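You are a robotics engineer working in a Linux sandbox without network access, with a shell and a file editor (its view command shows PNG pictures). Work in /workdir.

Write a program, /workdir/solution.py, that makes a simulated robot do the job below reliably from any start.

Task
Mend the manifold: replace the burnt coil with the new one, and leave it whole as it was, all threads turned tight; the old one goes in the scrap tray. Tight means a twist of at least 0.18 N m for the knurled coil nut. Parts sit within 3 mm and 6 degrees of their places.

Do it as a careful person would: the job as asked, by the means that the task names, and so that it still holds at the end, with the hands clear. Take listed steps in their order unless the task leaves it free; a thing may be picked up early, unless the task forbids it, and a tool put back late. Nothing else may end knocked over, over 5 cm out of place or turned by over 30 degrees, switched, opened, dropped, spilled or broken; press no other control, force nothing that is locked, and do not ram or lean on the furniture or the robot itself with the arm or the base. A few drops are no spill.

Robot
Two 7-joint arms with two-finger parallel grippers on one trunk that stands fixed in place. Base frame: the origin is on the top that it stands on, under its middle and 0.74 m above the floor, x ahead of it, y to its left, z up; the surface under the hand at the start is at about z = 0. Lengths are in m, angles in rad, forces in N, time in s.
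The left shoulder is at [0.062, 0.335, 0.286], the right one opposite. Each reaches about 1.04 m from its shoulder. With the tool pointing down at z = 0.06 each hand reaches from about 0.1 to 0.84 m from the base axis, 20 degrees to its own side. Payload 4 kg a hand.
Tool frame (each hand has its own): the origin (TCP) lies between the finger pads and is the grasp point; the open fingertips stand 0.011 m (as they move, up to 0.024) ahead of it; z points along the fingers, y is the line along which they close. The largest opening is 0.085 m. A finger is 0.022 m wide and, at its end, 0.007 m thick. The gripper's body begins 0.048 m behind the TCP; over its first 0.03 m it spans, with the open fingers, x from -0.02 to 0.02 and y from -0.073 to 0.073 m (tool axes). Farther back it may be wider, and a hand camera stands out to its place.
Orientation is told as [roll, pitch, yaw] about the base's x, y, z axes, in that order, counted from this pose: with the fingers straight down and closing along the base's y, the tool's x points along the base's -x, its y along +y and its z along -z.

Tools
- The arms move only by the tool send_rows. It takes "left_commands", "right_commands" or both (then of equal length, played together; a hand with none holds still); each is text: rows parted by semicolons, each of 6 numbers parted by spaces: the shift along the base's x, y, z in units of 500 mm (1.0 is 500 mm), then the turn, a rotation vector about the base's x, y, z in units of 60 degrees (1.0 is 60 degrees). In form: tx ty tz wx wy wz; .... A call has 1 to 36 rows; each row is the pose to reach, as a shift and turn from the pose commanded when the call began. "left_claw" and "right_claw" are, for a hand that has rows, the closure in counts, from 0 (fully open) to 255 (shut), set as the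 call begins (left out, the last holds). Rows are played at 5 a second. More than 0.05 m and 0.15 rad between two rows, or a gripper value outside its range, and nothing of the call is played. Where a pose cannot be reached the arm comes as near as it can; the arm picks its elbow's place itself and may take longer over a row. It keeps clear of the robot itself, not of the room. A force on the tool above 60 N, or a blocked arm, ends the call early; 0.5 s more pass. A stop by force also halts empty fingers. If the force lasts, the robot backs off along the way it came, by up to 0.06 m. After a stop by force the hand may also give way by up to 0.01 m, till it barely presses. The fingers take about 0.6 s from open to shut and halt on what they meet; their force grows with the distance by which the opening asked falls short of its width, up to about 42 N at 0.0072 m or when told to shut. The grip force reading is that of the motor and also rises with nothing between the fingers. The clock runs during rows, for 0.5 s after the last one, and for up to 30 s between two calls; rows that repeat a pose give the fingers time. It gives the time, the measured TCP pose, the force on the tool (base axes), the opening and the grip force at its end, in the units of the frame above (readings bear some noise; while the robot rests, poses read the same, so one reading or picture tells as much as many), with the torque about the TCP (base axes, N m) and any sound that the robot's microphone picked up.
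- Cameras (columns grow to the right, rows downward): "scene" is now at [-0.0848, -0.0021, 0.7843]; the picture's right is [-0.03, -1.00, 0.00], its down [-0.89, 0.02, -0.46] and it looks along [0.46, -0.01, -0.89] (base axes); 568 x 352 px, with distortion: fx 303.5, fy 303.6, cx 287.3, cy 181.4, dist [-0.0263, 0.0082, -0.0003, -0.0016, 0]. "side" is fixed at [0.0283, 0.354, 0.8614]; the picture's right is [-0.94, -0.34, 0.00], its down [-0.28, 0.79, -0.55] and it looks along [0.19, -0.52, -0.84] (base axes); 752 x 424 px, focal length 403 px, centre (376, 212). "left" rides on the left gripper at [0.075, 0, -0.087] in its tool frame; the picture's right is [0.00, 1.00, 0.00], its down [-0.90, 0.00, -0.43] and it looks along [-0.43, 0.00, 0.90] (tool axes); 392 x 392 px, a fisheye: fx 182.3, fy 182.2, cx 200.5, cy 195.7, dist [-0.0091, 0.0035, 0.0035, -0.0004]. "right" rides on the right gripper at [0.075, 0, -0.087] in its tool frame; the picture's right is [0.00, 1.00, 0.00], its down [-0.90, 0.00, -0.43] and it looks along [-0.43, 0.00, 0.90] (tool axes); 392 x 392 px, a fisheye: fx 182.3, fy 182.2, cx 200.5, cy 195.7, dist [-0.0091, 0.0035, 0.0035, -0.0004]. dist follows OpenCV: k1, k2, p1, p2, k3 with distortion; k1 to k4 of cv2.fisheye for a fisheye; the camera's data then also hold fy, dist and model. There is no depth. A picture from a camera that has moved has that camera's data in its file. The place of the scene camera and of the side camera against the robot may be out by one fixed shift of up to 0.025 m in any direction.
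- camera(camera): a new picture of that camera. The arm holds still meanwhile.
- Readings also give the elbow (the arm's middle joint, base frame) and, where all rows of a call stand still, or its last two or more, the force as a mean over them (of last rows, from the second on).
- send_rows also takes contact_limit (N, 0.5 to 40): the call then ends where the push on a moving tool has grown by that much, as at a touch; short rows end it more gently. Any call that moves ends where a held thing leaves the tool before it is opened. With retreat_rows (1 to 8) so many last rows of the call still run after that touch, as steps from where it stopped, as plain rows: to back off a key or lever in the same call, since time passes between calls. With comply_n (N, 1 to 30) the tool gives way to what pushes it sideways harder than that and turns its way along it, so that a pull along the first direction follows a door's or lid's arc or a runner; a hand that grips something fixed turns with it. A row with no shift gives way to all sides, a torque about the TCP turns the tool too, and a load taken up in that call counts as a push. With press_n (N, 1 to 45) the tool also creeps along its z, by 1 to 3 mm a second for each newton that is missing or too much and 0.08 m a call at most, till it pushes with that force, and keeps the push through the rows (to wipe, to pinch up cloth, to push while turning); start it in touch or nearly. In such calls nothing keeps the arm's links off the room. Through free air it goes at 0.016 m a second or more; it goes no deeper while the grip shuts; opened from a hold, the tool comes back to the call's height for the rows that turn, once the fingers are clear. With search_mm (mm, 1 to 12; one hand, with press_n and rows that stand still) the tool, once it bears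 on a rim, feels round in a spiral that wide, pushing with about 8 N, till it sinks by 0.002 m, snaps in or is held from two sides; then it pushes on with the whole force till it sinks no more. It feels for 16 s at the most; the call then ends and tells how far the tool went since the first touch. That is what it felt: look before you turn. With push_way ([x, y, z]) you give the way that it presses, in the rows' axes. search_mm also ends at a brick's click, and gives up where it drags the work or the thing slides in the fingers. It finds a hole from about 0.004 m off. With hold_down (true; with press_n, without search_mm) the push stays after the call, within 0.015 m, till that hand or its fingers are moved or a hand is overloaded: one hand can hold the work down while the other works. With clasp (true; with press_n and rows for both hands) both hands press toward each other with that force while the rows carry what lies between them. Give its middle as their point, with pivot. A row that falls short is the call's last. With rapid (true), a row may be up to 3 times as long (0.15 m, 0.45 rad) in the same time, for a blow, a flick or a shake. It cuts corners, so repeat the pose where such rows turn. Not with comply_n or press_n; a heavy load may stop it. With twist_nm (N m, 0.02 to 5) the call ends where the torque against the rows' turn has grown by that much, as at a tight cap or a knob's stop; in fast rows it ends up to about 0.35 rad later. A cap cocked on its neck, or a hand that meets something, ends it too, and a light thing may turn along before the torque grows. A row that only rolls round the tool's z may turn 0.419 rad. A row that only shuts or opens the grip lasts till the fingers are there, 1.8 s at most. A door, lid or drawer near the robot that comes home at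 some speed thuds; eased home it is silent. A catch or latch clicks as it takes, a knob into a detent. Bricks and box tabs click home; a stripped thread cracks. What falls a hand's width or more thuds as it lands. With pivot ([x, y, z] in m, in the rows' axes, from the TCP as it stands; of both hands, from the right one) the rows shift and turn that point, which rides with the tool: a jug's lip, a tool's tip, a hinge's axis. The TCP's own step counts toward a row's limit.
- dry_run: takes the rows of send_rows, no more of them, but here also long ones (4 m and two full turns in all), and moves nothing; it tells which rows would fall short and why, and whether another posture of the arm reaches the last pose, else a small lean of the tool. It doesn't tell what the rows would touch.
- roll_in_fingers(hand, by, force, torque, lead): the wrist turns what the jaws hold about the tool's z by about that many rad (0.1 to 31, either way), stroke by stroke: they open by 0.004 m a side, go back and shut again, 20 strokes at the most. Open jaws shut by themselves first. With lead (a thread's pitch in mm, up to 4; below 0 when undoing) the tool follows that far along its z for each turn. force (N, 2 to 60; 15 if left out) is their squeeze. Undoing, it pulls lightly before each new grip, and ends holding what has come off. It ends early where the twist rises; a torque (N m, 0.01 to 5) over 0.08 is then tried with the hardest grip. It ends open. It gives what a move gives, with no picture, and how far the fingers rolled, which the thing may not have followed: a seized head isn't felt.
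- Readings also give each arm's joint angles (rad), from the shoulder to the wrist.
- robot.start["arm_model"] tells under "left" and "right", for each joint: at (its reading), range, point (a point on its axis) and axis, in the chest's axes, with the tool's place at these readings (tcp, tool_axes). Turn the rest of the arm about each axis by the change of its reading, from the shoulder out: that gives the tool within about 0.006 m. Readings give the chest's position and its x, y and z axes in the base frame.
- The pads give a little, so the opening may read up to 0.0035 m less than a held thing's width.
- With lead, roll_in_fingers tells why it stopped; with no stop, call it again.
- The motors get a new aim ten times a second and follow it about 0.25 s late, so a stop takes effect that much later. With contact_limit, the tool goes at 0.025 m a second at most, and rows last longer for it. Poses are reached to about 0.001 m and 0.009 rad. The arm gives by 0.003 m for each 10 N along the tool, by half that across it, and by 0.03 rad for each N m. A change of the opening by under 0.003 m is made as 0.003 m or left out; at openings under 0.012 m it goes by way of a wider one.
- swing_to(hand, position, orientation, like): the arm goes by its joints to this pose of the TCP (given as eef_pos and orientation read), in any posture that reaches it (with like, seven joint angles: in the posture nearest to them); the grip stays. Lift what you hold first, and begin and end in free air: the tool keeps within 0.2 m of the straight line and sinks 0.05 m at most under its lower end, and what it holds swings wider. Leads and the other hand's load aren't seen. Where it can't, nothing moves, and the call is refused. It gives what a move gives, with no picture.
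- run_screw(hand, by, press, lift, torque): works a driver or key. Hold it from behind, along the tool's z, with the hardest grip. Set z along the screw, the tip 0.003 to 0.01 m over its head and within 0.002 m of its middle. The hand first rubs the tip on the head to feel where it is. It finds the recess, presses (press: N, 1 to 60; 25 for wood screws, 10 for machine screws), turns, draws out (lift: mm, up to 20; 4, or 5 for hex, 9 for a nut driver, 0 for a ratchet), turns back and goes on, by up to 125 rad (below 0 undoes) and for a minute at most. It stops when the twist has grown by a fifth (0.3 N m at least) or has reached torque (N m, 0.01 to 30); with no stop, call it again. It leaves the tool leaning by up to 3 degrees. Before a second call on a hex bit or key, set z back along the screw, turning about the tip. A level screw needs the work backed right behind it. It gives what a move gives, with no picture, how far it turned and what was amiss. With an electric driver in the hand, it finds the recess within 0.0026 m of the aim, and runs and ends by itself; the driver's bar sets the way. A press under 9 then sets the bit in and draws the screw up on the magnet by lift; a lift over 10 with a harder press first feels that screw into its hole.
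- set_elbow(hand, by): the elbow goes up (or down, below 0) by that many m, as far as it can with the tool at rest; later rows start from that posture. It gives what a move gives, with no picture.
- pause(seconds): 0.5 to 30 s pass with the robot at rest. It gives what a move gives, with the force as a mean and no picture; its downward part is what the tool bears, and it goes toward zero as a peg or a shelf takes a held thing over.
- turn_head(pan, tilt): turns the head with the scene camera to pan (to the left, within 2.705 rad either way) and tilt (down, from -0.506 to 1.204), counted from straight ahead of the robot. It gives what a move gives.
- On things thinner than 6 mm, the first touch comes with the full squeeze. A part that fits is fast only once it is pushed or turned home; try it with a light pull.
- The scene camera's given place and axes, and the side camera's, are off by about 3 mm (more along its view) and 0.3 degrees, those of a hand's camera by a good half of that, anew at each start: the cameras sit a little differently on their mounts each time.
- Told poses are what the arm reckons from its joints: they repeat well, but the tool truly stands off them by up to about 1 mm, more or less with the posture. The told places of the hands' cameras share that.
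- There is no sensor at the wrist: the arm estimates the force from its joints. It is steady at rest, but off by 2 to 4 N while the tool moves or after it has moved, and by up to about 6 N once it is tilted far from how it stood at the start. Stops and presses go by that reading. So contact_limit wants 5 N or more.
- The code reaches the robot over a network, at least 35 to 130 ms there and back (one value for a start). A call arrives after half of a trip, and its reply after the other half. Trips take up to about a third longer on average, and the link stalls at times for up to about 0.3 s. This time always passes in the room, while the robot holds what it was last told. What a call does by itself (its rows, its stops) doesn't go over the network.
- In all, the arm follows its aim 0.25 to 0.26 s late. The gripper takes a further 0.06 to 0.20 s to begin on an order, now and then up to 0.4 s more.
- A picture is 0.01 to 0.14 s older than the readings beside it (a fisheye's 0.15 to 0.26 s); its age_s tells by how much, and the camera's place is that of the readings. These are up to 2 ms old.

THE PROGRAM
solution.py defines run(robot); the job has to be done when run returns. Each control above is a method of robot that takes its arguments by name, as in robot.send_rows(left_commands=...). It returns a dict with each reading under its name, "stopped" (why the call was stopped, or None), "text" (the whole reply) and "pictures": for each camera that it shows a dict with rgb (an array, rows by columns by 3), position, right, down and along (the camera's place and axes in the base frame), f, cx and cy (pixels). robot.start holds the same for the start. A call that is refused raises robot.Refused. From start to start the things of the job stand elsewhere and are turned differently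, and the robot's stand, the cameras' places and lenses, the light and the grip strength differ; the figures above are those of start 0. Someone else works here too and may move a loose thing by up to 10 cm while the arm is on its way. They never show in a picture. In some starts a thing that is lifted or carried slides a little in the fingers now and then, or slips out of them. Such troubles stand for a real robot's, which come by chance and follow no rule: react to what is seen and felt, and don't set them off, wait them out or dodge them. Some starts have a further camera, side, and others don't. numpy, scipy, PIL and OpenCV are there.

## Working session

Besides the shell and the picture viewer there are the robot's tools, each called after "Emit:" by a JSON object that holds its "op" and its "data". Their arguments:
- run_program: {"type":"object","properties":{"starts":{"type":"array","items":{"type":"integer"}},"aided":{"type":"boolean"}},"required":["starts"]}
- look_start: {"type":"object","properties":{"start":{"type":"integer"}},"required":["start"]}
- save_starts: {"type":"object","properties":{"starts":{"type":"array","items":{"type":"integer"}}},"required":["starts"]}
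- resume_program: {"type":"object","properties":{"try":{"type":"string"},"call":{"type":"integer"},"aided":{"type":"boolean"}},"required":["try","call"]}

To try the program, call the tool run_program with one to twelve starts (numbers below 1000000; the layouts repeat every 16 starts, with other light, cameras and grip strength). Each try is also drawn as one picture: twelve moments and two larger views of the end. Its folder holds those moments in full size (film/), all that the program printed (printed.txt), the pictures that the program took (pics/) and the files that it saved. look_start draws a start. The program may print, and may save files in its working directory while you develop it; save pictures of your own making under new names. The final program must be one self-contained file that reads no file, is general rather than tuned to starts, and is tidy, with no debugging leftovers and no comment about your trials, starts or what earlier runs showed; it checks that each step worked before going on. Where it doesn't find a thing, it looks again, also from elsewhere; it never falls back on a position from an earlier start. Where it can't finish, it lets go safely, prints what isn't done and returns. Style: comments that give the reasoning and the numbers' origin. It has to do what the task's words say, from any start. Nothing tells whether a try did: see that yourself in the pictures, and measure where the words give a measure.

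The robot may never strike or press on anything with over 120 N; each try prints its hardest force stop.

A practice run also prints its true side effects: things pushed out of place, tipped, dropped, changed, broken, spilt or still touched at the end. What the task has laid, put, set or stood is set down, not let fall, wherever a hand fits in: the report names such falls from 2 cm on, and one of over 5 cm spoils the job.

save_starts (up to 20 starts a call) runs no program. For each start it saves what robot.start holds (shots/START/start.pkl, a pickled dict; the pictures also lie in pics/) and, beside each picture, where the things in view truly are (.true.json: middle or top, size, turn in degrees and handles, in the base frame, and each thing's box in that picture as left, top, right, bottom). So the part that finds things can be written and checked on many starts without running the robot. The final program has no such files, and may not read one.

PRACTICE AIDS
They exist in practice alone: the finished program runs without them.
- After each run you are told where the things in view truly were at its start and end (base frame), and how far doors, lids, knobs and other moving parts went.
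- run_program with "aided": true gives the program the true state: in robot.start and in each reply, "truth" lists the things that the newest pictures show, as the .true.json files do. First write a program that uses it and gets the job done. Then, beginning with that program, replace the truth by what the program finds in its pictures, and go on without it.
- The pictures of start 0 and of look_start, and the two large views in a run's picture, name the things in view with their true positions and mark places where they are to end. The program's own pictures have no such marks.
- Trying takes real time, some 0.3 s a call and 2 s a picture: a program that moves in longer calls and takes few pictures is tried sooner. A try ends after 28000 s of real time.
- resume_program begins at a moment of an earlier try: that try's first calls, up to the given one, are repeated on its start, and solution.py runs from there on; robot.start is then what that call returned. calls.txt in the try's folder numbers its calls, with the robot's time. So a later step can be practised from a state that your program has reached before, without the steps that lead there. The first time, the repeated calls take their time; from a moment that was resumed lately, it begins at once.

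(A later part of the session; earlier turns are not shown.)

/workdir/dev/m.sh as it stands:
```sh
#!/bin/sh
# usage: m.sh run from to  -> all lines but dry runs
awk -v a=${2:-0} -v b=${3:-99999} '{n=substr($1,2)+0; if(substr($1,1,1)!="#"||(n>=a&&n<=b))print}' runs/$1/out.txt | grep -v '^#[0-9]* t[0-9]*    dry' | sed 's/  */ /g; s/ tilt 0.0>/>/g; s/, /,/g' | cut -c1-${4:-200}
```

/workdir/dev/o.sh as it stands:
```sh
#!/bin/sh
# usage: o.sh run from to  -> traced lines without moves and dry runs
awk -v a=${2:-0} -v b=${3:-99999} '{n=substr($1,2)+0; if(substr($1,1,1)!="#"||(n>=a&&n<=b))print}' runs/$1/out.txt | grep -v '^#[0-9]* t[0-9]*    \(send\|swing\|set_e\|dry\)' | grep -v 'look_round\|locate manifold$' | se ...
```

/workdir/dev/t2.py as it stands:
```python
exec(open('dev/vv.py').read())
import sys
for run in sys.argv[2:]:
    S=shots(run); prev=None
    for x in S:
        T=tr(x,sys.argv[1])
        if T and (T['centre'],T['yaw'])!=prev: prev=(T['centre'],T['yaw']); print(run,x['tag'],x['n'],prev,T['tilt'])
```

Emit:
{"op": "run_program", "data": {"starts": [1,9,11,12,7,3,6,14], "aided": true}}

```text
start 1: the program ran to its end; ended at 1041 s after 604 calls; force stops 0; side effects: none; picture: runs/026_start1/film.png
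truly, at the start (base frame, m): manifold base middle [0.164, 0.083, 0.052], turned -109.0 degrees; new coil middle [0.232, 0.331, 0.026], turned -58.0 degrees; blue coil middle [0.149, 0.044, 0.06], turned -109.0 degrees; knurled coil nut middle [0.178, 0.123, 0.084], turned -109.0 degrees; drain elbow middle [0.185, 0.12, 0.103], turned -109.0 degrees; knurled coil nut middle [0.15, 0.044, 0.084], turned -109.0 degrees; drain elbow middle [0.157, 0.041, 0.103], turned -109.0 degrees; burnt coil middle [0.176, 0.123, 0.06], turned -109.0 degrees; scrap top [0.198, -0.159, 0.004], turned -101.0 degrees; manifold leaflet middle [0.466, -0.061, 0.133], turned -93.0 degrees; display bezel middle [0.319, 0.555, 0.013], turned -90.0 degrees; panel dial middle [0.279, 0.52, 0.017], turned -90.0 degrees; fascia middle [0.391, 0.65, 0.02], turned -90.0 degrees; scrap tray middle [0.198, -0.159, 0.015], turned -101.0 degrees; panel dial rack middle [0.271, 0.555, 0.009], turned -90.0 degrees; panel dial middle [0.279, 0.59, 0.017], turned -90.0 degrees
truly, at the end (base frame, m): manifold base middle [0.158, 0.089, 0.052], turned -104.0 degrees; new coil middle [0.165, 0.131, 0.06], turned -104.0 degrees; blue coil middle [0.146, 0.049, 0.06], turned -104.0 degrees; knurled coil nut middle [0.323, 0.194, 0.007], turned -79.0 degrees; drain elbow middle [0.299, 0.047, 0.01], turned -109.0 degrees; knurled coil nut middle [0.148, 0.048, 0.084], turned -104.0 degrees; drain elbow middle [0.154, 0.047, 0.103], turned -104.0 degrees; burnt coil middle [0.203, -0.132, 0.022], turned -110.0 degrees; scrap top [0.198, -0.157, 0.004], turned -101.0 degrees; manifold leaflet middle [0.47, -0.062, 0.133], turned -94.0 degrees; spare coil board middle [0.208, 0.274, 0.004], turned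 -80.0 degrees
#93 Setback: forced drop
#93 The nut has slipped out of the fingers.
#107 The nut isn't at [0.23 0.18].
#170 Setback: forced drop
#170 The new coil has slipped out of the fingers.
#344 Setback: the nut isn't where it was
#357 Setback: the nut isn't where it was
#372 Setback: the jaws read 0.0 m on the nut
#381 Setback: no hand can get at the nut
#389 Setback: no hand can get at the nut
#397 Setback: no hand can get at the nut

start 9: the program ran to its end; ended at 698 s after 561 calls; force stops 0; side effects: vb coil is still touched; picture: runs/026_start9/film.png
truly, at the start (base frame, m): manifold base middle [0.218, -0.352, 0.052], turned -80.0 degrees; new coil middle [0.064, -0.239, 0.022], turned 106.0 degrees; blue coil middle [0.224, -0.394, 0.06], turned -80.0 degrees; knurled coil nut middle [0.211, -0.311, 0.084], turned -80.0 degrees; drain elbow middle [0.218, -0.31, 0.103], turned -80.0 degrees; knurled coil nut middle [0.226, -0.394, 0.084], turned -80.0 degrees; drain elbow middle [0.233, -0.392, 0.103], turned -80.0 degrees; burnt coil middle [0.209, -0.311, 0.06], turned -80.0 degrees; scrap top [0.097, -0.565, 0.004], turned -125.0 degrees; manifold leaflet middle [0.443, -0.481, 0.133], turned -92.0 degrees; display bezel middle [0.269, 0.105, 0.013], turned -90.0 degrees; scrap tray middle [0.097, -0.565, 0.015], turned -125.0 degrees; panel dial middle [0.229, 0.07, 0.017], turned -90.0 degrees; fascia middle [0.341, 0.2, 0.02], turned -90.0 degrees
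truly, at the end (base frame, m): manifold base middle [0.22, -0.346, 0.052], turned -82.0 degrees; new coil middle [0.111, -0.274, 0.02], turned 102.0 degrees; blue coil middle [0.224, -0.388, 0.06], turned -82.0 degrees; knurled coil nut middle [0.306, -0.333, 0.007], turned -70.0 degrees; drain elbow middle [0.263, -0.173, 0.01], turned -80.0 degrees; knurled coil nut middle [0.226, -0.387, 0.084], turned -82.0 degrees; drain elbow middle [0.233, -0.386, 0.103], turned -82.0 degrees; burnt coil middle [0.109, -0.575, 0.022], turned -81.0 degrees; scrap top [0.097, -0.565, 0.004], turned -125.0 degrees; spare coil board middle [0.104, -0.163, 0.004], turned -89.0 degrees; scrap tray middle [0.097, -0.565, 0.015], turned -125.0 degrees; trim ring middle [0.181, 0.07, 0.018], turned -90.0 degrees; panel dial middle [0.229, 0.07, 0.017], turned -90.0 degrees; manifold leaflet middle [0.443, -0.481, 0.133], turned -92.0 degrees; panel dial rack middle [0.221, 0.105, 0.009], turned -90.0 degrees; display bezel middle [0.269, 0.105, 0.013], turned -90.0 degrees
#103 Setback: forced drop
#103 The nut has slipped out of the fingers.
#143 Setback: the held thing left the tool
#143 The burnt coil has slipped out of the fingers.
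#144 Setback: stopped in row 4 (left hand): the arm was blocked; the commanded pose is now the measured one
#223 Setback: forced drop
#223 The new coil has slipped out of the fingers.
#248 Setback: the fingers met something on their way round the new coil
#265 Setback: out of reach
#266 Setback: out of reach
#267 Setback: out of reach

start 11: the program ran to its end; ended at 1232 s after 794 calls; force stops 0; side effects: none; picture: runs/026_start11/film.png
truly, at the start (base frame, m): manifold base middle [0.187, 0.021, 0.052], turned -116.0 degrees; new coil middle [0.151, 0.242, 0.026], turned 99.0 degrees; blue coil middle [0.167, -0.016, 0.06], turned -116.0 degrees; knurled coil nut middle [0.205, 0.059, 0.084], turned -116.0 degrees; drain elbow middle [0.212, 0.056, 0.103], turned -116.0 degrees; knurled coil nut middle [0.169, -0.017, 0.084], turned -116.0 degrees; drain elbow middle [0.175, -0.02, 0.103], turned -116.0 degrees; burnt coil middle [0.204, 0.06, 0.06], turned -116.0 degrees; scrap top [0.134, -0.179, 0.004], turned -79.0 degrees; manifold leaflet middle [0.454, 0.113, 0.133], turned -106.0 degrees; spare coil board middle [0.21, 0.284, 0.004], turned -86.0 degrees; scrap tray middle [0.134, -0.179, 0.015], turned -79.0 degrees
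truly, at the end (base frame, m): manifold base middle [0.187, 0.021, 0.052], turned -116.0 degrees; new coil middle [0.208, 0.058, 0.06], turned 64.0 degrees; blue coil middle [0.167, -0.016, 0.06], turned -116.0 degrees; knurled coil nut middle [0.205, 0.059, 0.083], turned 52.0 degrees; drain elbow middle [0.283, 0.152, 0.006], turned -11.0 degrees; knurled coil nut middle [0.169, -0.017, 0.084], turned -116.0 degrees; drain elbow middle [0.175, -0.02, 0.103], turned -116.0 degrees; burnt coil middle [0.131, -0.179, 0.022], turned -116.0 degrees; scrap top [0.134, -0.179, 0.004], turned -79.0 degrees; manifold leaflet middle [0.454, 0.113, 0.133], turned -106.0 degrees; spare coil board middle [0.21, 0.284, 0.004], turned -86.0 degrees
#43 Setback: forced drop
#43 The elbow has slipped out of the fingers.
#195 Setback: forced drop
#195 The new coil has slipped out of the fingers.
#345 The nut is home after 6.2 turns and bears 0.20, then 0.45 N m.
#584 Not done: fitting the elbow; tightening the other nut; seeing that the burnt coil is still in the tray

start 12: the program ran to its end; ended at 956 s after 507 calls; force stops 0; side effects: none; picture: runs/026_start12/film.png
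truly, at the start (base frame, m): manifold base middle [0.244, -0.34, 0.052], turned -86.0 degrees; new coil middle [0.143, -0.079, 0.026], turned 140.0 degrees; blue coil middle [0.245, -0.382, 0.06], turned -86.0 degrees; knurled coil nut middle [0.241, -0.298, 0.084], turned -86.0 degrees; drain elbow middle [0.248, -0.298, 0.103], turned -86.0 degrees; knurled coil nut middle [0.247, -0.382, 0.084], turned -86.0 degrees; drain elbow middle [0.254, -0.382, 0.103], turned -86.0 degrees; burnt coil middle [0.239, -0.298, 0.06], turned -86.0 degrees; scrap top [0.142, -0.551, 0.004], turned -88.0 degrees; manifold leaflet middle [0.441, -0.484, 0.133], turned -90.0 degrees; display bezel middle [0.319, 0.155, 0.013], turned -90.0 degrees; panel dial middle [0.279, 0.12, 0.017], turned -90.0 degrees; fascia middle [0.391, 0.25, 0.02], turned -90.0 degrees
truly, at the end (base frame, m): manifold base middle [0.244, -0.34, 0.052], turned -86.0 degrees; new coil middle [0.239, -0.299, 0.06], turned -86.0 degrees; blue coil middle [0.245, -0.382, 0.06], turned -86.0 degrees; knurled coil nut middle [0.241, -0.298, 0.083], turned 173.0 degrees; drain elbow middle [0.248, -0.298, 0.103], turned -87.0 degrees; knurled coil nut middle [0.247, -0.382, 0.083], turned -108.0 degrees; drain elbow middle [0.254, -0.381, 0.103], turned -86.0 degrees; burnt coil middle [0.142, -0.579, 0.022], turned -85.0 degrees; scrap top [0.142, -0.554, 0.004], turned -88.0 degrees; scrap tray middle [0.142, -0.554, 0.015], turned -88.0 degrees; manifold leaflet middle [0.441, -0.484, 0.133], turned -90.0 degrees
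#180 Setback: forced drop
#180 The new coil has slipped out of the fingers.
#327 The nut is home after 6.2 turns and bears 0.50, then 0.66 N m.
#382 The other nut bears 0.51 N m.
#391 The manifold is mended.

start 7: the program ran to its end; ended at 1013 s after 776 calls; force stops 0; side effects: none; picture: runs/026_start7/film.png
truly, at the start (base frame, m): manifold base middle [0.228, -0.33, 0.052], turned -54.0 degrees; new coil middle [0.139, -0.153, 0.026], turned -142.0 degrees; blue coil middle [0.252, -0.365, 0.06], turned -54.0 degrees; knurled coil nut middle [0.203, -0.296, 0.084], turned -54.0 degrees; drain elbow middle [0.209, -0.292, 0.103], turned -54.0 degrees; knurled coil nut middle [0.253, -0.364, 0.084], turned -54.0 degrees; drain elbow middle [0.259, -0.36, 0.103], turned -54.0 degrees; burnt coil middle [0.202, -0.298, 0.06], turned -54.0 degrees; scrap top [0.165, -0.583, 0.004], turned -60.0 degrees; manifold leaflet middle [0.492, -0.263, 0.133], turned -106.0 degrees; scrap tray middle [0.165, -0.583, 0.015], turned -60.0 degrees; panel dial middle [0.279, 0.12, 0.017], turned -90.0 degrees; display bezel middle [0.319, 0.155, 0.013], turned -90.0 degrees
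truly, at the end (base frame, m): manifold base middle [0.228, -0.33, 0.052], turned -54.0 degrees; new coil middle [0.201, -0.297, 0.06], turned -54.0 degrees; blue coil middle [0.251, -0.365, 0.06], turned -54.0 degrees; knurled coil nut middle [0.203, -0.296, 0.083], turned -126.0 degrees; drain elbow middle [0.207, -0.372, 0.022], turned -65.0 degrees; knurled coil nut middle [0.253, -0.364, 0.084], turned -54.0 degrees; drain elbow middle [0.259, -0.359, 0.103], turned -54.0 degrees; burnt coil middle [0.165, -0.584, 0.022], turned -55.0 degrees; scrap top [0.165, -0.583, 0.004], turned -60.0 degrees; spare coil board middle [0.15, -0.112, 0.004], turned -101.0 degrees; manifold leaflet middle [0.492, -0.263, 0.133], turned -106.0 degrees
#41 Setback: forced drop
#41 The elbow has slipped out of the fingers.
#208 Setback: forced drop
#208 The new coil has slipped out of the fingers.
#354 The nut is home after 6.2 turns and bears 0.34, then 0.57 N m.
#370 Setback: no hand can get at the elbow
#378 Setback: no hand can get at the elbow
#386 Setback: no hand can get at the elbow
#394 Setback: no hand can get at the elbow
#402 Setback: no hand can get at the elbow
#410 Setback: no hand can get at the elbow

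start 3: the program ran to its end; ended at 2256 s after 1138 calls; force stops 0; side effects: none; picture: runs/026_start3/film.png
truly, at the start (base frame, m): manifold base middle [0.171, 0.043, 0.052], turned -74.0 degrees; new coil middle [0.161, 0.298, 0.026], turned 95.0 degrees; blue coil middle [0.181, 0.002, 0.06], turned -74.0 degrees; knurled coil nut middle [0.16, 0.083, 0.084], turned -74.0 degrees; drain elbow middle [0.166, 0.085, 0.103], turned -74.0 degrees; knurled coil nut middle [0.182, 0.003, 0.084], turned -74.0 degrees; drain elbow middle [0.189, 0.004, 0.103], turned -74.0 degrees; burnt coil middle [0.158, 0.083, 0.06], turned -74.0 degrees; scrap top [0.194, -0.172, 0.004], turned -121.0 degrees; manifold leaflet middle [0.487, 0.054, 0.133], turned -106.0 degrees; scrap tray middle [0.194, -0.172, 0.015], turned -121.0 degrees; spare coil board middle [0.218, 0.281, 0.004], turned -54.0 degrees; panel dial middle [0.279, 0.52, 0.017], turned -90.0 degrees; display bezel middle [0.319, 0.555, 0.013], turned -90.0 degrees; trim ring middle [0.231, 0.52, 0.018], turned -90.0 degrees
truly, at the end (base frame, m): manifold base middle [0.171, 0.044, 0.052], turned -74.0 degrees; new coil middle [0.156, 0.084, 0.06], turned -68.0 degrees; blue coil middle [0.18, 0.003, 0.06], turned -74.0 degrees; knurled coil nut middle [0.159, 0.085, 0.084], turned -158.0 degrees; drain elbow middle [0.066, 0.14, 0.01], turned 91.0 degrees; knurled coil nut middle [0.182, 0.004, 0.084], turned -74.0 degrees; drain elbow middle [0.189, 0.006, 0.103], turned -74.0 degrees; burnt coil middle [0.191, -0.172, 0.022], turned -74.0 degrees; scrap top [0.194, -0.172, 0.004], turned -121.0 degrees; spare coil board middle [0.218, 0.281, 0.004], turned -54.0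 degrees; manifold leaflet middle [0.487, 0.054, 0.133], turned -106.0 degrees
#43 Setback: forced drop
#43 The elbow has slipped out of the fingers.
#183 Setback: forced drop
#183 The new coil has slipped out of the fingers.
#279 Setback: forced drop
#279 The nut has slipped out of the fingers.
#378 Setback: the nut doesn't come tight
#424 Setback: the jaws read 0.006 m on the nut
#469 Setback: the held thing left the tool
#516 Setback: the jaws read 0.006 m on the nut
#564 Setback: the jaws read 0.006 m on the nut

start 6: the program ran to its end; ended at 1777 s after 1127 calls; force stops 0; side effects: none; picture: runs/026_start6/film.png
truly, at the start (base frame, m): manifold base middle [0.265, -0.027, 0.052], turned -84.0 degrees; new coil middle [0.238, 0.147, 0.018], turned -97.0 degrees; blue coil middle [0.267, -0.069, 0.06], turned -84.0 degrees; knurled coil nut middle [0.26, 0.015, 0.084], turned -84.0 degrees; drain elbow middle [0.267, 0.016, 0.103], turned -84.0 degrees; knurled coil nut middle [0.269, -0.069, 0.084], turned -84.0 degrees; drain elbow middle [0.276, -0.068, 0.103], turned -84.0 degrees; burnt coil middle [0.258, 0.015, 0.06], turned -84.0 degrees; scrap top [0.209, -0.249, 0.004], turned -93.0 degrees; manifold leaflet middle [0.493, -0.006, 0.133], turned -94.0 degrees; scrap tray middle [0.209, -0.249, 0.015], turned -93.0 degrees; panel dial middle [0.279, 0.42, 0.017], turned -90.0 degrees; spare coil board middle [0.096, 0.169, 0.004], turned -61.0 degrees
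truly, at the end (base frame, m): manifold base middle [0.264, -0.027, 0.052], turned -84.0 degrees; new coil middle [0.258, 0.014, 0.06], turned -84.0 degrees; blue coil middle [0.267, -0.069, 0.06], turned -84.0 degrees; knurled coil nut middle [0.26, 0.015, 0.083], turned 27.0 degrees; drain elbow middle [0.063, -0.001, 0.006], turned 10.0 degrees; knurled coil nut middle [0.269, -0.069, 0.084], turned -84.0 degrees; drain elbow middle [0.276, -0.068, 0.103], turned -84.0 degrees; burnt coil middle [0.207, -0.25, 0.022], turned -84.0 degrees; scrap top [0.209, -0.249, 0.004], turned -93.0 degrees; scrap tray middle [0.209, -0.249, 0.015], turned -93.0 degrees; manifold leaflet middle [0.493, -0.006, 0.133], turned -94.0 degrees
#41 Setback: forced drop
#41 The elbow has slipped out of the fingers.
#161 Setback: forced drop
#161 The new coil has slipped out of the fingers.
#244 Setback: forced drop
#244 The nut has slipped out of the fingers.
#331 The nut is home after 6.1 turns and bears 0.51, then 0.30 N m.
#353 Setback: the jaws read 0.0 m on the elbow
#362 The elbow isn't at [ 0.18 -0.04].
#374 The elbow isn't at [ 0.07 -0.  ].
#380 The elbow isn't at [ 0.29 -0.07].

start 14: the program ran to its end; ended at 701 s after 416 calls; force stops 0; side effects: none; picture: runs/026_start14/film.png
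truly, at the start (base frame, m): manifold base middle [0.225, -0.345, 0.052], turned -97.0 degrees; new coil middle [0.092, -0.117, 0.026], turned -103.0 degrees; blue coil middle [0.218, -0.387, 0.06], turned -97.0 degrees; knurled coil nut middle [0.231, -0.304, 0.084], turned -97.0 degrees; drain elbow middle [0.238, -0.304, 0.103], turned -97.0 degrees; knurled coil nut middle [0.22, -0.387, 0.084], turned -97.0 degrees; drain elbow middle [0.227, -0.388, 0.103], turned -97.0 degrees; burnt coil middle [0.229, -0.303, 0.06], turned -97.0 degrees; scrap top [0.135, -0.554, 0.004], turned -66.0 degrees; manifold leaflet middle [0.455, -0.333, 0.133], turned -106.0 degrees; panel dial middle [0.279, 0.12, 0.017], turned -90.0 degrees; display bezel middle [0.319, 0.155, 0.013], turned -90.0 degrees
truly, at the end (base frame, m): manifold base middle [0.22, -0.37, 0.052], turned -97.0 degrees; new coil middle [0.337, 0.043, 0.018], turned -99.0 degrees; blue coil middle [0.213, -0.412, 0.06], turned -97.0 degrees; knurled coil nut middle [0.277, -0.098, 0.007], turned -171.0 degrees; drain elbow middle [0.286, -0.171, 0.01], turned -97.0 degrees; knurled coil nut middle [0.215, -0.412, 0.084], turned -97.0 degrees; drain elbow middle [0.222, -0.413, 0.103], turned -97.0 degrees; burnt coil middle [0.144, -0.576, 0.022], turned -98.0 degrees; scrap top [0.135, -0.554, 0.004], turned -66.0 degrees; panel dial middle [0.279, 0.12, 0.017], turned -90.0 degrees; trim ring middle [0.231, 0.12, 0.018], turned -90.0 degrees; display bezel middle [0.319, 0.155, 0.013], turned -90.0 degrees; panel dial rack middle [0.271, 0.155, 0.009], turned -90.0 degrees; panel dial middle [0.279, 0.19, 0.017], turned -90.0 degrees; trim ring middle [0.231, 0.19, 0.018], turned -90.0 degrees
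#180 Setback: forced drop
#180 The new coil has slipped out of the fingers.
#249 Setback: the manifold isn't where it was
#278 Setback: the manifold isn't where it was
#281 Setback: something is in the way of the new coil
#284 Setback: something is in the way of the new coil
#287 Setback: something is in the way of the new coil
#290 Setback: something is in the way of the new coil
#293 Setback: something is in the way of the new coil
#296 Setback: something is in the way of the new coil
#299 Setback: something is in the way of the new coil
```

```bash
cd /workdir && sh dev/o.sh 026_start1 90 385 175 | grep -v 'recover\|confirm manif\|locate' | cut -d' ' -f1,3- ; python3 dev/t2.py 'manifold base' 026_start1; python3 dev/t2.py 'manifold leaflet' 026_start1
```

```text
#90 DROP nut <[240.2 154.1 96.4] yaw 163.5 tilt 152.7>
#93 PRINT Setback: forced drop
#93 PRINT The nut has slipped out of the fingers.
#101 sightings -> nut <[233.6 179.7 4.1] yaw -112.6>221 0.82 <[393.8 147.8 6.3] yaw -91.6 tilt 90.0>92 0.56 <[202. 156.2 5.3] yaw 158.8 tilt 90.0>43 0.39 cpu 7.7
#107 recognise -> nut shots<16 None cpu 5.5
#107 PRINT The nut isn't at [0.23 0.18].
#114 recognise -> nut shots<18 <[404.8 130.4 46.5] yaw 104.2 tilt 61.3> s 310 0.46 ERR [ 81.8 -63.6 39.5] true yaw -79 tilt 180 cpu 5.3
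#120 recognise -> scrap tray shots<20 <[ 200. -158.2 0. ] yaw 78.5> s 7177 0.64 ERR [2. 0.8 0. ] true yaw -101 tilt 0 cpu 0.5
#126 recognise -> manifold shots<22 <[163.6 83.2 0. ] yaw -109.5> s 4756 0.73 ERR [-0.4 0.2 -0. ] true yaw -109 tilt 0 cpu 0.9
#126 recognise -> burnt coil shots<22 <[177.7 123.5 59.3] yaw -109.8> s 842 0.61 ERR [-0.2 1.2 -0.7] true yaw -109 tilt 0 cpu 0.4
#126 shift burnt coil right [9]
#126 pick right burnt coil grip<[ 0. 0. 18.9] yaw -90.0 tilt 180.0>33+16
#130 confirm burnt coil [0. 0.8 0.6] s 550 0.60
#133 put right <[ 205. -133.7 21.5] yaw -109.8>
#136 confirm scrap tray [-0.3 0.2 1.1] s 2665 0.71
#147 recognise -> scrap tray shots<26 <[ 198.8 -156. 0. ] yaw 79.3> s 4441 0.63 ERR [0.8 1. 0. ] true yaw -101 tilt 0 cpu 0.7
#147 recognise -> burnt coil shots<26 <[ 204.6 -132. 22.9] yaw -109.3> s 832 0.48 ERR [-0.2 0.7 0.9] true yaw -110 tilt 0 cpu 0.5
#153 recognise -> manifold shots<28 <[163.5 83.2 0. ] yaw -109.5> s 5704 0.74 ERR [-0.5 0.2 -0. ] true yaw -109 tilt 0 cpu 1.2
#159 recognise -> new coil shots<30 <[232.7 333. 27.2] yaw -57.6> s 1303 0.70 ERR [-1. 1. 1.2] true yaw -58 tilt 0 cpu 16.3
#159 mount new coil
#159 pick right new coil grip<[ 0. 0. 18.9] yaw 90.0 tilt 180.0>33+16
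#163 confirm new coil [-0.5 -0.4 -0.8] s 705 0.78
#167 DROP new coil <[268.6 372.3 95. ] yaw 28.7 tilt 149.6>
#170 PRINT Setback: forced drop
#170 PRINT The new coil has slipped out of the fingers.
#178 recognise -> manifold shots<33 <[163.9 83.5 0. ] yaw -109.4> s 5289 0.71 ERR [-0.1 0.5 -0. ] true yaw -109 tilt 0 cpu 0.5
#184 sightings -> new coil <[192.2 486.7 18.9] yaw 59.2 tilt 90.0>357 0.49 <[287.7 542.5 16.8] yaw 122.9 tilt 90.0>233 0.33 <[179.4 123.3 17.4] yaw 76.6 tilt 90.0>64 0.44
#194 recognise -> new coil shots<37 <[195.8 484.6 19.7] yaw 40.8 tilt 70.9> s 916 0.51 ERR [-0.9 1.1 -0.3] true yaw 44 tilt 76 cpu 11.8
#194 mount new coil
#194 shift new coil right
#194 pick left new coil grip<[-13.2 13.2 0. ] yaw 45.0 tilt 90.0>35+16
#199 confirm new coil [-0.7 2.7 -1.3] s 502 0.63
#202 put left <[352. 302. 28.] yaw -139.4 tilt 90.0>
#217 recognise -> new coil shots<40 <[356.3 296.7 20.8] yaw -137.4 tilt 90.0> s 847 0.46 ERR [ 1.3 -1.3 4.8] true yaw -139 tilt 77 cpu 11.5
#217 mount new coil
#217 shift new coil right
#217 pick right new coil grip<[ -0. -18.7 -0. ] yaw -0.0 tilt 90.0>35+16
#221 confirm new coil [0.6 0.2 2.7] s 410 0.42
#224 put right <[356. 298. 16.8] yaw -137.4 tilt 90.0>
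#236 recognise -> new coil shots<43 <[361.1 293.3 21.3] yaw -138.9 tilt 90.0> s 858 0.43 ERR [ 0.1 -0.7 5.3] true yaw -138 tilt 77 cpu 15.4
#236 mount new coil
#236 shift new coil right
#236 pick right new coil grip<[ 0. -18.9 0. ] yaw -93.6 tilt 90.0>33+16
#240 confirm new coil [ 0.2 0.2 -1.4] s 482 0.49
#243 put right <[360. 294. 16.8] yaw -108.9 tilt 90.0>
#255 recognise -> new coil shots<46 <[361.2 294.9 19.5] yaw -108.0 tilt 90.0> s 875 0.44 ERR [ 2.2 -0.1 3.5] true yaw -109 tilt 77 cpu 0.4
#255 mount new coil
#255 shift new coil right
#255 pick right new coil grip<[ 0. -18.7 0. ] yaw -180.0 tilt 90.0>35+16
#259 confirm new coil [-0.6 -1.6 1.9] s 420 0.45
#262 put right <[360. 294. 16.8] yaw -108.0 tilt 90.0>
#274 recognise -> new coil shots<49 <[365.4 292.1 20.6] yaw -108.3 tilt 102.8> s 1076 0.53 ERR [0.8 0.9 4.6] true yaw -108 tilt 77 cpu 17.0
#274 mount new coil
#274 shift new coil right
#274 pick right new coil grip<[ 0. -18.9 -0. ] yaw -104.5 tilt 90.0>33+16
#278 confirm new coil [-0.2 -0. 1.2] s 658 0.67
#281 put right <[364. 294. 16.8] yaw -108.1 tilt 90.0>
#293 recognise -> new coil shots<52 <[369.2 292.8 21.3] yaw -108.1 tilt 74.1> s 1122 0.70 ERR [-1.3 1. 1.4] true yaw -108 tilt 77 cpu 17.6
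#293 mount new coil
#293 shift new coil right
#293 pick right new coil grip<[ 0. 13.4 13.4] yaw 90.0 tilt 135.0>33+16
#297 confirm new coil [ 0.6 -0.5 -5.6] s 595 0.75
#301 put right <[368. 294. 17.5] yaw 131.8>
#313 recognise -> new coil shots<55 <[371. 298.7 19. ] yaw 130.9> s 1189 0.65 ERR [-0.5 1. 1. ] true yaw 131 tilt 0 cpu 0.4
#313 mount new coil
#313 pick right new coil grip<[-0. -0. 18.9] yaw -90.0 tilt 180.0>33+16
#317 confirm new coil [-1.4 -1.2 -0.9] s 682 0.69
#334 recognise -> manifold shots<59 <[163.7 83.5 0. ] yaw -109.4> s 4676 0.69 ERR [-0.3 0.5 -0. ] true yaw -109 tilt 0 cpu 0.7
#334 recognise -> new coil shots<59 <[177.9 124.6 60.3] yaw -109.4> s 802 0.62 ERR [-1. 1.2 0.3] true yaw -109 tilt 0 cpu 0.3
#340 recognise -> nut shots<61 <[388.7 115.8 29. ] yaw -104.1 tilt 90.0> s 247 0.63 ERR [ 65.7 -78.2 22. ] true yaw -79 tilt 180 cpu 8.4
#340 mount nut
#340 shift nut right
#340 pick right nut grip<[-0. 19.2 14.2] yaw 90.0 tilt 135.0>26+16
#344 confirm nut [ -7.1 -10.2 -0. ] s 142 0.53
#344 PRINT Setback: the nut isn't where it was
#353 recognise -> nut shots<64 <[384.2 101.6 22.6] yaw 86.7 tilt 90.0> s 310 0.75 ERR [ 61.2 -92.4 15.6] true yaw -79 tilt 180 cpu 8.0
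#353 mount nut
#353 shift nut right
#353 pick right nut grip<[ -0. 14.9 -18.4] yaw -90.0 tilt 45.0>26+16
#357 confirm nut [-9.7 -7.1 -0.6] s 151 0.41
#357 PRINT Setback: the nut isn't where it was
#366 recognise -> nut shots<67 <[393.8 111.5 42.5] yaw -33.3 tilt 90.0> s 260 0.44 ERR [ 70.8 -82.5 35.5] true yaw -79 tilt 180 cpu 7.1
#366 mount nut
#366 shift nut right
#366 pick right nut grip<[-14.2 0. -14.2] yaw 180.0 tilt 45.0>26+16
#370 confirm nut [3.6 1.7 0.1] s 144 0.50
#372 PRINT Setback: the jaws read 0.0 m on the nut
#381 recognise -> nut shots<70 <[390.7 106.6 29.3] yaw 176.4 tilt 90.0> s 291 0.73 ERR [ 67.7 -87.4 22.3] true yaw -79 tilt 180 cpu 7.3
#381 mount nut
#381 shift nut right
#381 PRINT Setback: no hand can get at the nut
026_start1 0 8 ([0.164, 0.083, 0.052], -109.0) 0
026_start1 65 363 ([0.158, 0.089, 0.052], -104.0) 0
026_start1 0 8 ([0.466, -0.061, 0.133], -93.0) 0
026_start1 68 378 ([0.47, -0.062, 0.133], -94.0) 0
```

```bash
cd /workdir && grep -A3 'PRINT.*left the tool' runs/*/out.txt | grep 'slipped' | cut -c1-120; grep -l 'left the tool' runs/*/out.txt runs/*/printed.txt 2>/dev/null | cut -d/ -f2 | uniq | tr '\n' ' '; echo; ls runs | wc -l; sh dev/m.sh 026_start1 353 363 215 | grep -v 'look_round\|locate\|recover'
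```

```text
runs/023_start1/out.txt-#150 t335 PRINT The burnt coil has slipped out of the fingers.
runs/023_start1/out.txt-#285 t604 PRINT The new coil has slipped out of the fingers.
runs/023_start1/out.txt-#315 t681 PRINT The new coil has slipped out of the fingers.
runs/023_start11/out.txt-#141 t320 PRINT The burnt coil has slipped out of the fingers.
runs/026_start14/out.txt-#301 t697 PRINT The new coil has slipped out of the fingers.
runs/026_start9/out.txt-#143 t357 PRINT The burnt coil has slipped out of the fingers.
018_start0 018_start11 018_start5 018_start8 020_start11 020_start31 020_start8 023_start1 023_start11 026_start14 026_start3 026_start9 018_start11 018_start5 018_start8 020_start11 020_start31 020_start8 022_start11 023_start1 023_start11 026_start3 026_start9 
85
#353 t848 recognise -> nut shots<64 <[384.2 101.6 22.6] yaw 86.7 tilt 90.0> s 310 0.75 ERR [ 61.2 -92.4 15.6] true yaw -79 tilt 180 cpu 8.0
#353 t848 mount nut
#353 t848 shift nut right
#353 t848 pick right nut grip<[ -0. 14.9 -18.4] yaw -90.0 tilt 45.0>26+16
#354 t858 send_ r 3 {'right_claw': 130} [0.3385,0.1167,0.1036] [0.0,0.0,-2.1] F [0.4,-0.4,-0.8] Tz 0.13 w 0.0411 q3 -0.3 
#355 t863 send_ r 21 [0.3338,0.105,0.0692] [0.0,-0.78,-0.06] F [0.2,-0.9,-0.7] Tz 0.37 w 0.0411 q3 -0.2 
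#357 t864 confirm nut [-9.7 -7.1 -0.6] s 151 0.41
#357 t864 PRINT Setback: the nut isn't where it was
#358 t866 send_ r 3 {'right_claw': 84} [0.3337,0.105,0.0697] [0.01,-0.78,-0.07] F [0.8,-0.8,0.0] Tz 0.43 w 0.0572 q3 -0.2 
#359 t868 send_ r 4 [0.3015,0.1071,0.101] [0.0,-0.79,-0.06] F [0.6,-1.1,-1.6] Tz 0.25 w 0.0572 q3 -0.2 
#360 t869 send_ r 3 {'right_claw': 0} [0.3016,0.1068,0.1009] [0.0,-0.79,-0.06] F [0.1,-1.5,-0.2] Tz 0.22 w 0.0851 q3 -0.2 
#361 t872 send_ r 10 [0.3833,0.1023,0.0983] [0.0,-0.0,-0.52] F [-0.1,-1.6,0.3] Tz 0.27 w 0.0851 q3 -0.6 
```

```bash
cd /workdir && sh dev/m.sh 026_start9 138 146 260 | grep -v 'look_round\|locate\|recover'; sh dev/o.sh 026_start9 220 262 170 | grep -v 'recover\|confirm manif\|locate' | cut -d' ' -f1,3- ; sh dev/m.sh 026_start9 246 266 215 | grep  'send'; python3 dev/t2.py 'manifold base' 026_start9
```

```text
#138 t349 send_ l 4 [0.2105,-0.3106,0.1239] [-0.0,-0.0,-2.96] F [0.0,-0.5,0.8] Tz 0.0 w 0.0493 q3 0.1 
#140 t350 confirm burnt coil [-0.7 0.6 -0.7] s 335 0.45
#141 t353 send_ l 2 {'contact_limit': 10} [0.2103,-0.311,0.0788] [-0.0,-0.0,-2.96] F [0.4,0.0,0.0] Tz -0.07 w 0.0493 q3 0.1 
#142 t355 send_ l 3 {'left_claw': 255} [0.2103,-0.3111,0.0789] [-0.0,-0.0,-2.96] F [0.4,-0.6,0.1] Tz -0.07 w 0.0326 q3 0.1 
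#143 t357 send_ l 14 {'contact_limit': 15.0} [0.2104,-0.3108,0.1194] [-0.0,-0.0,-2.96] F [-0.8,-2.7,-0.8] Tz -0.16 w 0.0061 q3 0.1 stopped in row 10 (left hand): the held thing left the tool; the commanded pose is now the
#143 t357 PRINT Setback: the held thing left the tool
#143 t357 PRINT The burnt coil has slipped out of the fingers.
#144 t359 send_ l 4 [0.2087,-0.3024,0.1199] [-0.05,-0.0,-2.96] F [-1.3,2.0,0.0] Tz 0.01 w 0.0061 q3 0.1 stops so far: 1 | stopped in row 4 (left hand): the arm was blocked; the commanded pose is now the measured 
#144 t359 PRINT Setback: stopped in row 4 (left hand): the arm was blocked; the commanded pose is now the measured one
#145 t360 send_ l 3 {'left_claw': 189} [0.2087,-0.3025,0.1198] [-0.06,-0.0,-2.96] F [0.1,-0.3,-0.3] Tz 0.03 w 0.0221 q3 0.1 stops so far: 1
#146 t362 send_ l 4 [0.2093,-0.3044,0.165] [-0.06,-0.0,-2.96] F [-0.5,-0.4,-1.7] Tz -0.28 w 0.0221 q3 0.1 stops so far: 1
#220 DROP new coil <[ 127.1 -216.7 95.2] yaw -75.3 tilt 156.3>
#223 PRINT Setback: forced drop
#223 PRINT The new coil has slipped out of the fingers.
#231 recognise -> manifold shots<37 <[ 216.2 -343. 0. ] yaw -79.9> s 5284 0.68 ERR [ 0.2 -0. -0. ] true yaw -80 tilt 0 cpu 0.5
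#237 sightings -> new coil <[ 107.8 -276. 15. ] yaw 105.8>375 0.47 <[ 107.3 -276.2 15.3] yaw 95.3>348 0.44 <[257.8 66.9 17.6] yaw -90.1 tilt 90.0>75 0.63 cpu 8.9
#243 recognise -> new coil shots<41 <[ 107.6 -275.8 18.4] yaw 101.5 tilt 0.3> s 1372 0.72 ERR [-0.5 0.6 0.4] true yaw 101 tilt 0 cpu 15.8
#243 mount new coil
#243 shift new coil left
#243 pick left new coil grip<[ 0. -13.4 13.4] yaw 90.0 tilt 135.0>33+16
#247 confirm new coil [-0.8 -0.5 -0.1] s 415 0.44
#248 PRINT Setback: the fingers met something on their way round the new coil
#258 recognise -> new coil shots<44 <[ 107.3 -275.4 18.5] yaw 101.0 tilt 0.3> s 1196 0.66 ERR [-0.7 0.9 0.5] true yaw 101 tilt 0 cpu 0.4
#258 mount new coil
#258 shift new coil left
#258 pick left new coil grip<[ 0. -13.4 13.4] yaw -90.0 tilt 135.0>33+16
#262 confirm new coil [-1.1 -0.8 0.9] s 624 0.65
#248 t642 send_ l 2 {'contact_limit': 10} [0.1497,-0.2684,0.0614] [-0.0,0.78,0.2] F [-3.3,-4.0,0.2] Tz -0.31 w 0.0486 q3 -0.9 stops so far: 1 | stopped in row 1 (left hand): the force on the tool changed by as much 
#249 t644 send_ l 3 {'left_claw': 61} [0.1496,-0.2673,0.0606] [-0.0,0.78,0.2] F [-3.2,-1.8,-0.2] Tz -0.07 w 0.0646 q3 -0.9 stops so far: 1
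#250 t645 send_ l 4 [0.1753,-0.2579,0.0916] [0.0,0.78,0.2] F [-10.2,3.3,-2.4] Tz -0.2 w 0.0637 q3 -1.0 stops so far: 1
#252 t650 send_ l 3 {'left_claw': 0} [0.1743,-0.2529,0.0893] [0.01,0.79,0.21] F [-8.1,10.0,-1.0] Tz 0.26 w 0.0835 q3 -0.2 stops so far: 1
#253 t657 send_ l 18 [0.107,-0.2255,0.0921] [0.0,0.0,-1.05] F [-1.6,-1.0,0.0] Tz 0.0 w 0.0851 q3 -0.9 stops so far: 1
#256 t666 send_ l 27 [0.1572,-0.2255,0.0927] [0.0,-0.0,1.57] F [0.0,-0.9,-1.0] Tz 0.07 w 0.0851 q3 -0.4 stops so far: 1
#259 t671 send_ l 3 {'left_claw': 108} [0.1576,-0.2255,0.0925] [0.0,-0.0,1.57] F [0.2,-1.2,-1.0] Tz -0.01 w 0.0493 q3 -0.4 stops so far: 1
#260 t675 send_ l 18 [0.1506,-0.2679,0.0646] [0.0,-0.77,-2.96] F [-5.2,-2.8,4.2] Tz -0.31 w 0.0496 q3 -0.3 stops so far: 1
#263 t680 send_ l 2 {'contact_limit': 10} [0.1199,-0.273,0.0305] [-0.0,-0.78,-2.95] F [-3.6,-1.0,-0.8] Tz -0.1 w 0.0493 q3 -0.3 stops so far: 1
#264 t681 send_ l 3 {'left_claw': 255} [0.1205,-0.2729,0.0307] [-0.0,-0.78,-2.94] F [-3.1,-0.7,-1.0] Tz 0.02 w 0.0326 q3 -0.3 stops so far: 1
#265 t682 send_ l 3 {'contact_limit': 15.0} [0.1204,-0.2722,0.0331] [-0.01,-0.77,-2.93] F [-1.3,-2.6,-9.7] Tz 0.17 w 0.0326 q3 -0.3 stops so far: 1
#266 t683 send_ l 3 {'contact_limit': 15.0} [0.1204,-0.2722,0.0332] [-0.01,-0.77,-2.93] F [-1.2,-2.5,-9.8] Tz 0.18 w 0.0326 q3 -0.3 stops so far: 1
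026_start9 0 8 ([0.218, -0.352, 0.052], -80.0) 0
026_start9 21 150 ([0.216, -0.343, 0.052], -80.0) 0
026_start9 42 255 ([0.22, -0.346, 0.052], -82.0) 0
```

```bash
cd /workdir && grep -h -B12 'PRINT.*left the tool\|PRINT.*slipped' runs/018*/out.txt runs/020*/out.txt 2>/dev/null | grep ' pick ' | cut -d' ' -f3-6 | sort | uniq -c;  f() { sh dev/o.sh $1 $2 $3 150 | grep -v 'recover\|confirm\|locate\| mount \| shift \|> manifold\|> scrap' | cut -d' ' -f1,3- | sed 's/recognise -> //; s/shots<[0-9]* //; s/ cpu.*//' ; }; f 026_start11 40 62;  f 026_start11 195 420
```

```text
#40 DROP elbow <[236.8 114. 98. ] yaw -27.3 tilt 159.6>
#43 PRINT Setback: forced drop
#43 PRINT The elbow has slipped out of the fingers.
#51 sightings -> elbow <[237. 157.6 7.3] yaw 25.8 tilt 90.0>114 0.60
#57 elbow <[237.4 154.9 8.9] yaw -152.9 tilt 88.6> s 366 0.77 ERR [-0.3 1.2 1.2] true yaw -146 tilt 90
#195 PRINT Setback: forced drop
#195 PRINT The new coil has slipped out of the fingers.
#209 sightings -> new coil <[233.3 253.1 20.4] yaw 139.9 tilt 90.0>357 0.57 <[310.5 522.3 16.3] yaw 85.4 tilt 90.0>173 0.49 <[208.4 63.2 17. ] ya
#215 new coil <[232.3 253.6 29.1] yaw -37.5 tilt 100.7> s 963 0.62 ERR [-0.5 0.9 1.2] true yaw 143 tilt 77
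#215 pick right new coil grip<[-0. 18.9 0. ] yaw -65.7 tilt 90.0>33+16
#222 put right <[120. 154. 28.] yaw -127.6 tilt 90.0>
#234 new coil <[116. 157.3 20.7] yaw -127.4 tilt 77.4> s 751 0.45 ERR [-1.3 1.6 4.6] true yaw 52 tilt 77
#234 pick right new coil grip<[ -0. -13.4 13.4] yaw -90.0 tilt 135.0>33+16
#241 put right <[120. 154. 17.5] yaw -97.3>
#253 new coil <[119.8 155.3 19.3] yaw -97.0> s 910 0.49 ERR [-4.2 1.6 1.3] true yaw 83 tilt 0
#253 pick right new coil grip<[-0. 0. 18.9] yaw 90.0 tilt 180.0>33+16
#274 new coil <[205.5 60.4 59.4] yaw -115.4> s 636 0.53 ERR [-3.3 3.3 -0.6] true yaw 64 tilt 0
#280 nut <[ 284.1 -165.9 7.2] yaw -24.9> s 518 0.82 ERR [0.1 1.1 0.2] true yaw 171 tilt 0
#280 pick right nut grip<[ 0. -0. 20.1] yaw -45.0 tilt 180.0>26+16
#292 tighten right <[204.7 59.4 111.5] yaw -160.9 tilt 180.0>
#345 PRINT The nut is home after 6.2 turns and bears 0.20, then 0.45 N m.
#355 nut <[205.2 60. 83.2] yaw -128.8> s 415 0.88 ERR [0.2 1. 0.2] true yaw 52 tilt 0
#361 elbow <[237.8 155.1 9.2] yaw -152.8 tilt 88.6> s 352 0.74 ERR [0.1 1.5 1.5] true yaw -146 tilt 90
#361 pick right elbow grip<[23.7 5.1 3.2] yaw 170.9 tilt 90.0>30+16
#368 put right <[276. 154. 7.9] yaw 142.5 tilt 90.0>
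#380 elbow <[276.2 153.1 7.6] yaw -83.8 tilt 90.0> s 319 0.69 ERR [-0.5 0.2 1.6] true yaw -25 tilt 90
#380 pick right elbow grip<[17.3 7. 3. ] yaw 166.1 tilt 90.0>30+16
#387 put right <[276. 154. 7.9] yaw -83.8 tilt 90.0>
#399 elbow <[274.9 153.3 6.9] yaw -81.5 tilt 90.0> s 324 0.70 ERR [0.3 0.5 0.9] true yaw -25 tilt 90
#399 pick right elbow grip<[17.3 7. 3. ] yaw -171.6 tilt 90.0>30+16
#407 put right <[276. 154. 7.9] yaw -81.5 tilt 90.0>
#419 elbow <[275.6 153. 7.9] yaw -74.6 tilt 90.0> s 318 0.70 ERR [0.2 0.6 1.9] true yaw -21 tilt 90
#419 pick right elbow grip<[17.3 7. 3. ] yaw -168.4 tilt 90.0>30+16
```

```bash
cd /workdir && f() { sh dev/o.sh $1 $2 $3 150 | grep -v 'recover\|locate\| mount \| shift \|> scrap' | cut -d' ' -f1,3- | sed 's/recognise -> //; s/shots<[0-9]* //; s/ cpu.*//' ; }; f 026_start14 180 282;  python3 dev/t2.py 'manifold base' 026_start14; sh dev/m.sh 026_start14 278 284 215 | grep  'send'
```

```text
#180 PRINT Setback: forced drop
#180 PRINT The new coil has slipped out of the fingers.
#188 manifold <[ 225.4 -346.8 0. ] yaw -97.7> s 5127 0.68 ERR [ 0.4 -1.8 -0. ] true yaw -98 tilt 0
#194 sightings -> new coil <[87. 49.8 16.9] yaw 174.6 tilt 90.0>210 0.35 <[274.8 109.8 16.4] yaw 65.0 tilt 90.0>181 0.35 <[ 14.8 -14.7 18.7] yaw 
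#200 new coil <[85.4 51.5 17.2] yaw 170.5 tilt 90.0> s 858 0.45 ERR [ 0.4 -0.5 0.2] true yaw 171 tilt 90
#200 pick left new coil grip<[ 0. -18.7 -0. ] yaw 0.0 tilt 90.0>35+16
#204 confirm new coil [ 1. -0.5 -0.1] s 457 0.47
#207 put left <[152. 50. 16.8] yaw -99.5 tilt 90.0>
#219 new coil <[152.3 49.5 17.7] yaw -99.7 tilt 90.0> s 893 0.48 ERR [ 0.3 -0.5 0.7] true yaw -100 tilt 90
#219 pick left new coil grip<[ 0. -13.4 13.4] yaw 90.0 tilt 135.0>33+16
#223 confirm new coil [ 0.4 -0.3 1.7] s 594 0.64
#226 put left <[152. 50. 17.5] yaw -99.7>
#239 new coil <[151.9 49.5 19.3] yaw -100.0> s 1077 0.60 ERR [-0.1 -0.2 1.3] true yaw -100 tilt 0
#239 pick left new coil grip<[ 0. 0. 18.9] yaw 90.0 tilt 180.0>33+16
#243 confirm new coil [-0.7 0.1 0.8] s 708 0.79
#249 confirm manifold [ 1.1 -12.7 0.9] s 2860 0.70
#249 PRINT Setback: the manifold isn't where it was
#250 put left <[348. -66. 17.5] yaw -97.8>
#262 manifold <[ 226.4 -359.5 0. ] yaw -99.4> s 5099 0.66 ERR [ 0.4 -1.5 -0. ] true yaw -99 tilt 0
#268 new coil <[347.1 -66.7 18.7] yaw -97.9> s 1192 0.66 ERR [ 0.1 -0.4 0.7] true yaw -98 tilt 0
#268 pick left new coil grip<[ 0. -0. 18.9] yaw 90.0 tilt 180.0>33+16
#272 confirm new coil [-0.5 0.5 0.9] s 636 0.71
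#278 confirm manifold [ -6.3 -12.3 0.8] s 2522 0.65
#278 PRINT Setback: the manifold isn't where it was
#279 put left <[348. -66. 17.5] yaw -99.3>
#281 PRINT Setback: something is in the way of the new coil
#282 put left <[256. -2. 17.5] yaw -99.3>
026_start14 0 8 ([0.225, -0.345, 0.052], -97.0) 0
026_start14 9 46 ([0.225, -0.345, 0.052], -98.0) 0
026_start14 41 249 ([0.226, -0.358, 0.052], -99.0) 0
026_start14 47 278 ([0.22, -0.37, 0.052], -97.0) 0
#279 t653 send_ l 3 {'contact_limit': 15.0} [0.2329,-0.3176,0.1649] [0.0,0.0,2.98] F [-1.7,2.5,-1.2] Tz -0.02 w 0.0327 q3 -0.1 
#280 t657 send_ l 13 [0.3476,-0.0656,0.0812] [0.0,0.0,2.98] F [-1.2,0.5,0.2] Tz -0.09 w 0.0327 q3 -0.1 
#281 t659 send_ l 1 {'contact_limit': 8} [0.3483,-0.0658,0.0531] [0.0,0.0,2.98] F [0.7,1.1,-0.1] Tz -0.01 w 0.0327 q3 -0.1 stopped in row 1 (left hand): the force on the tool changed by as much as was asked; the c
#282 t660 send_ l 3 {'contact_limit': 15.0} [0.3477,-0.0655,0.0648] [0.0,0.0,2.98] F [-0.7,1.0,-0.5] Tz -0.26 w 0.0327 q3 -0.1 
#283 t662 send_ l 6 [0.2553,-0.0019,0.0802] [0.0,0.0,2.98] F [-0.9,1.3,-0.6] Tz 0.0 w 0.0327 q3 -0.1 
#284 t664 send_ l 1 {'contact_limit': 8} [0.2564,-0.0016,0.0529] [0.0,-0.0,2.98] F [-1.3,0.2,0.9] Tz 0.01 w 0.0327 q3 -0.1 stopped in row 1 (left hand): the force on the tool changed by as much as was asked; the c
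```

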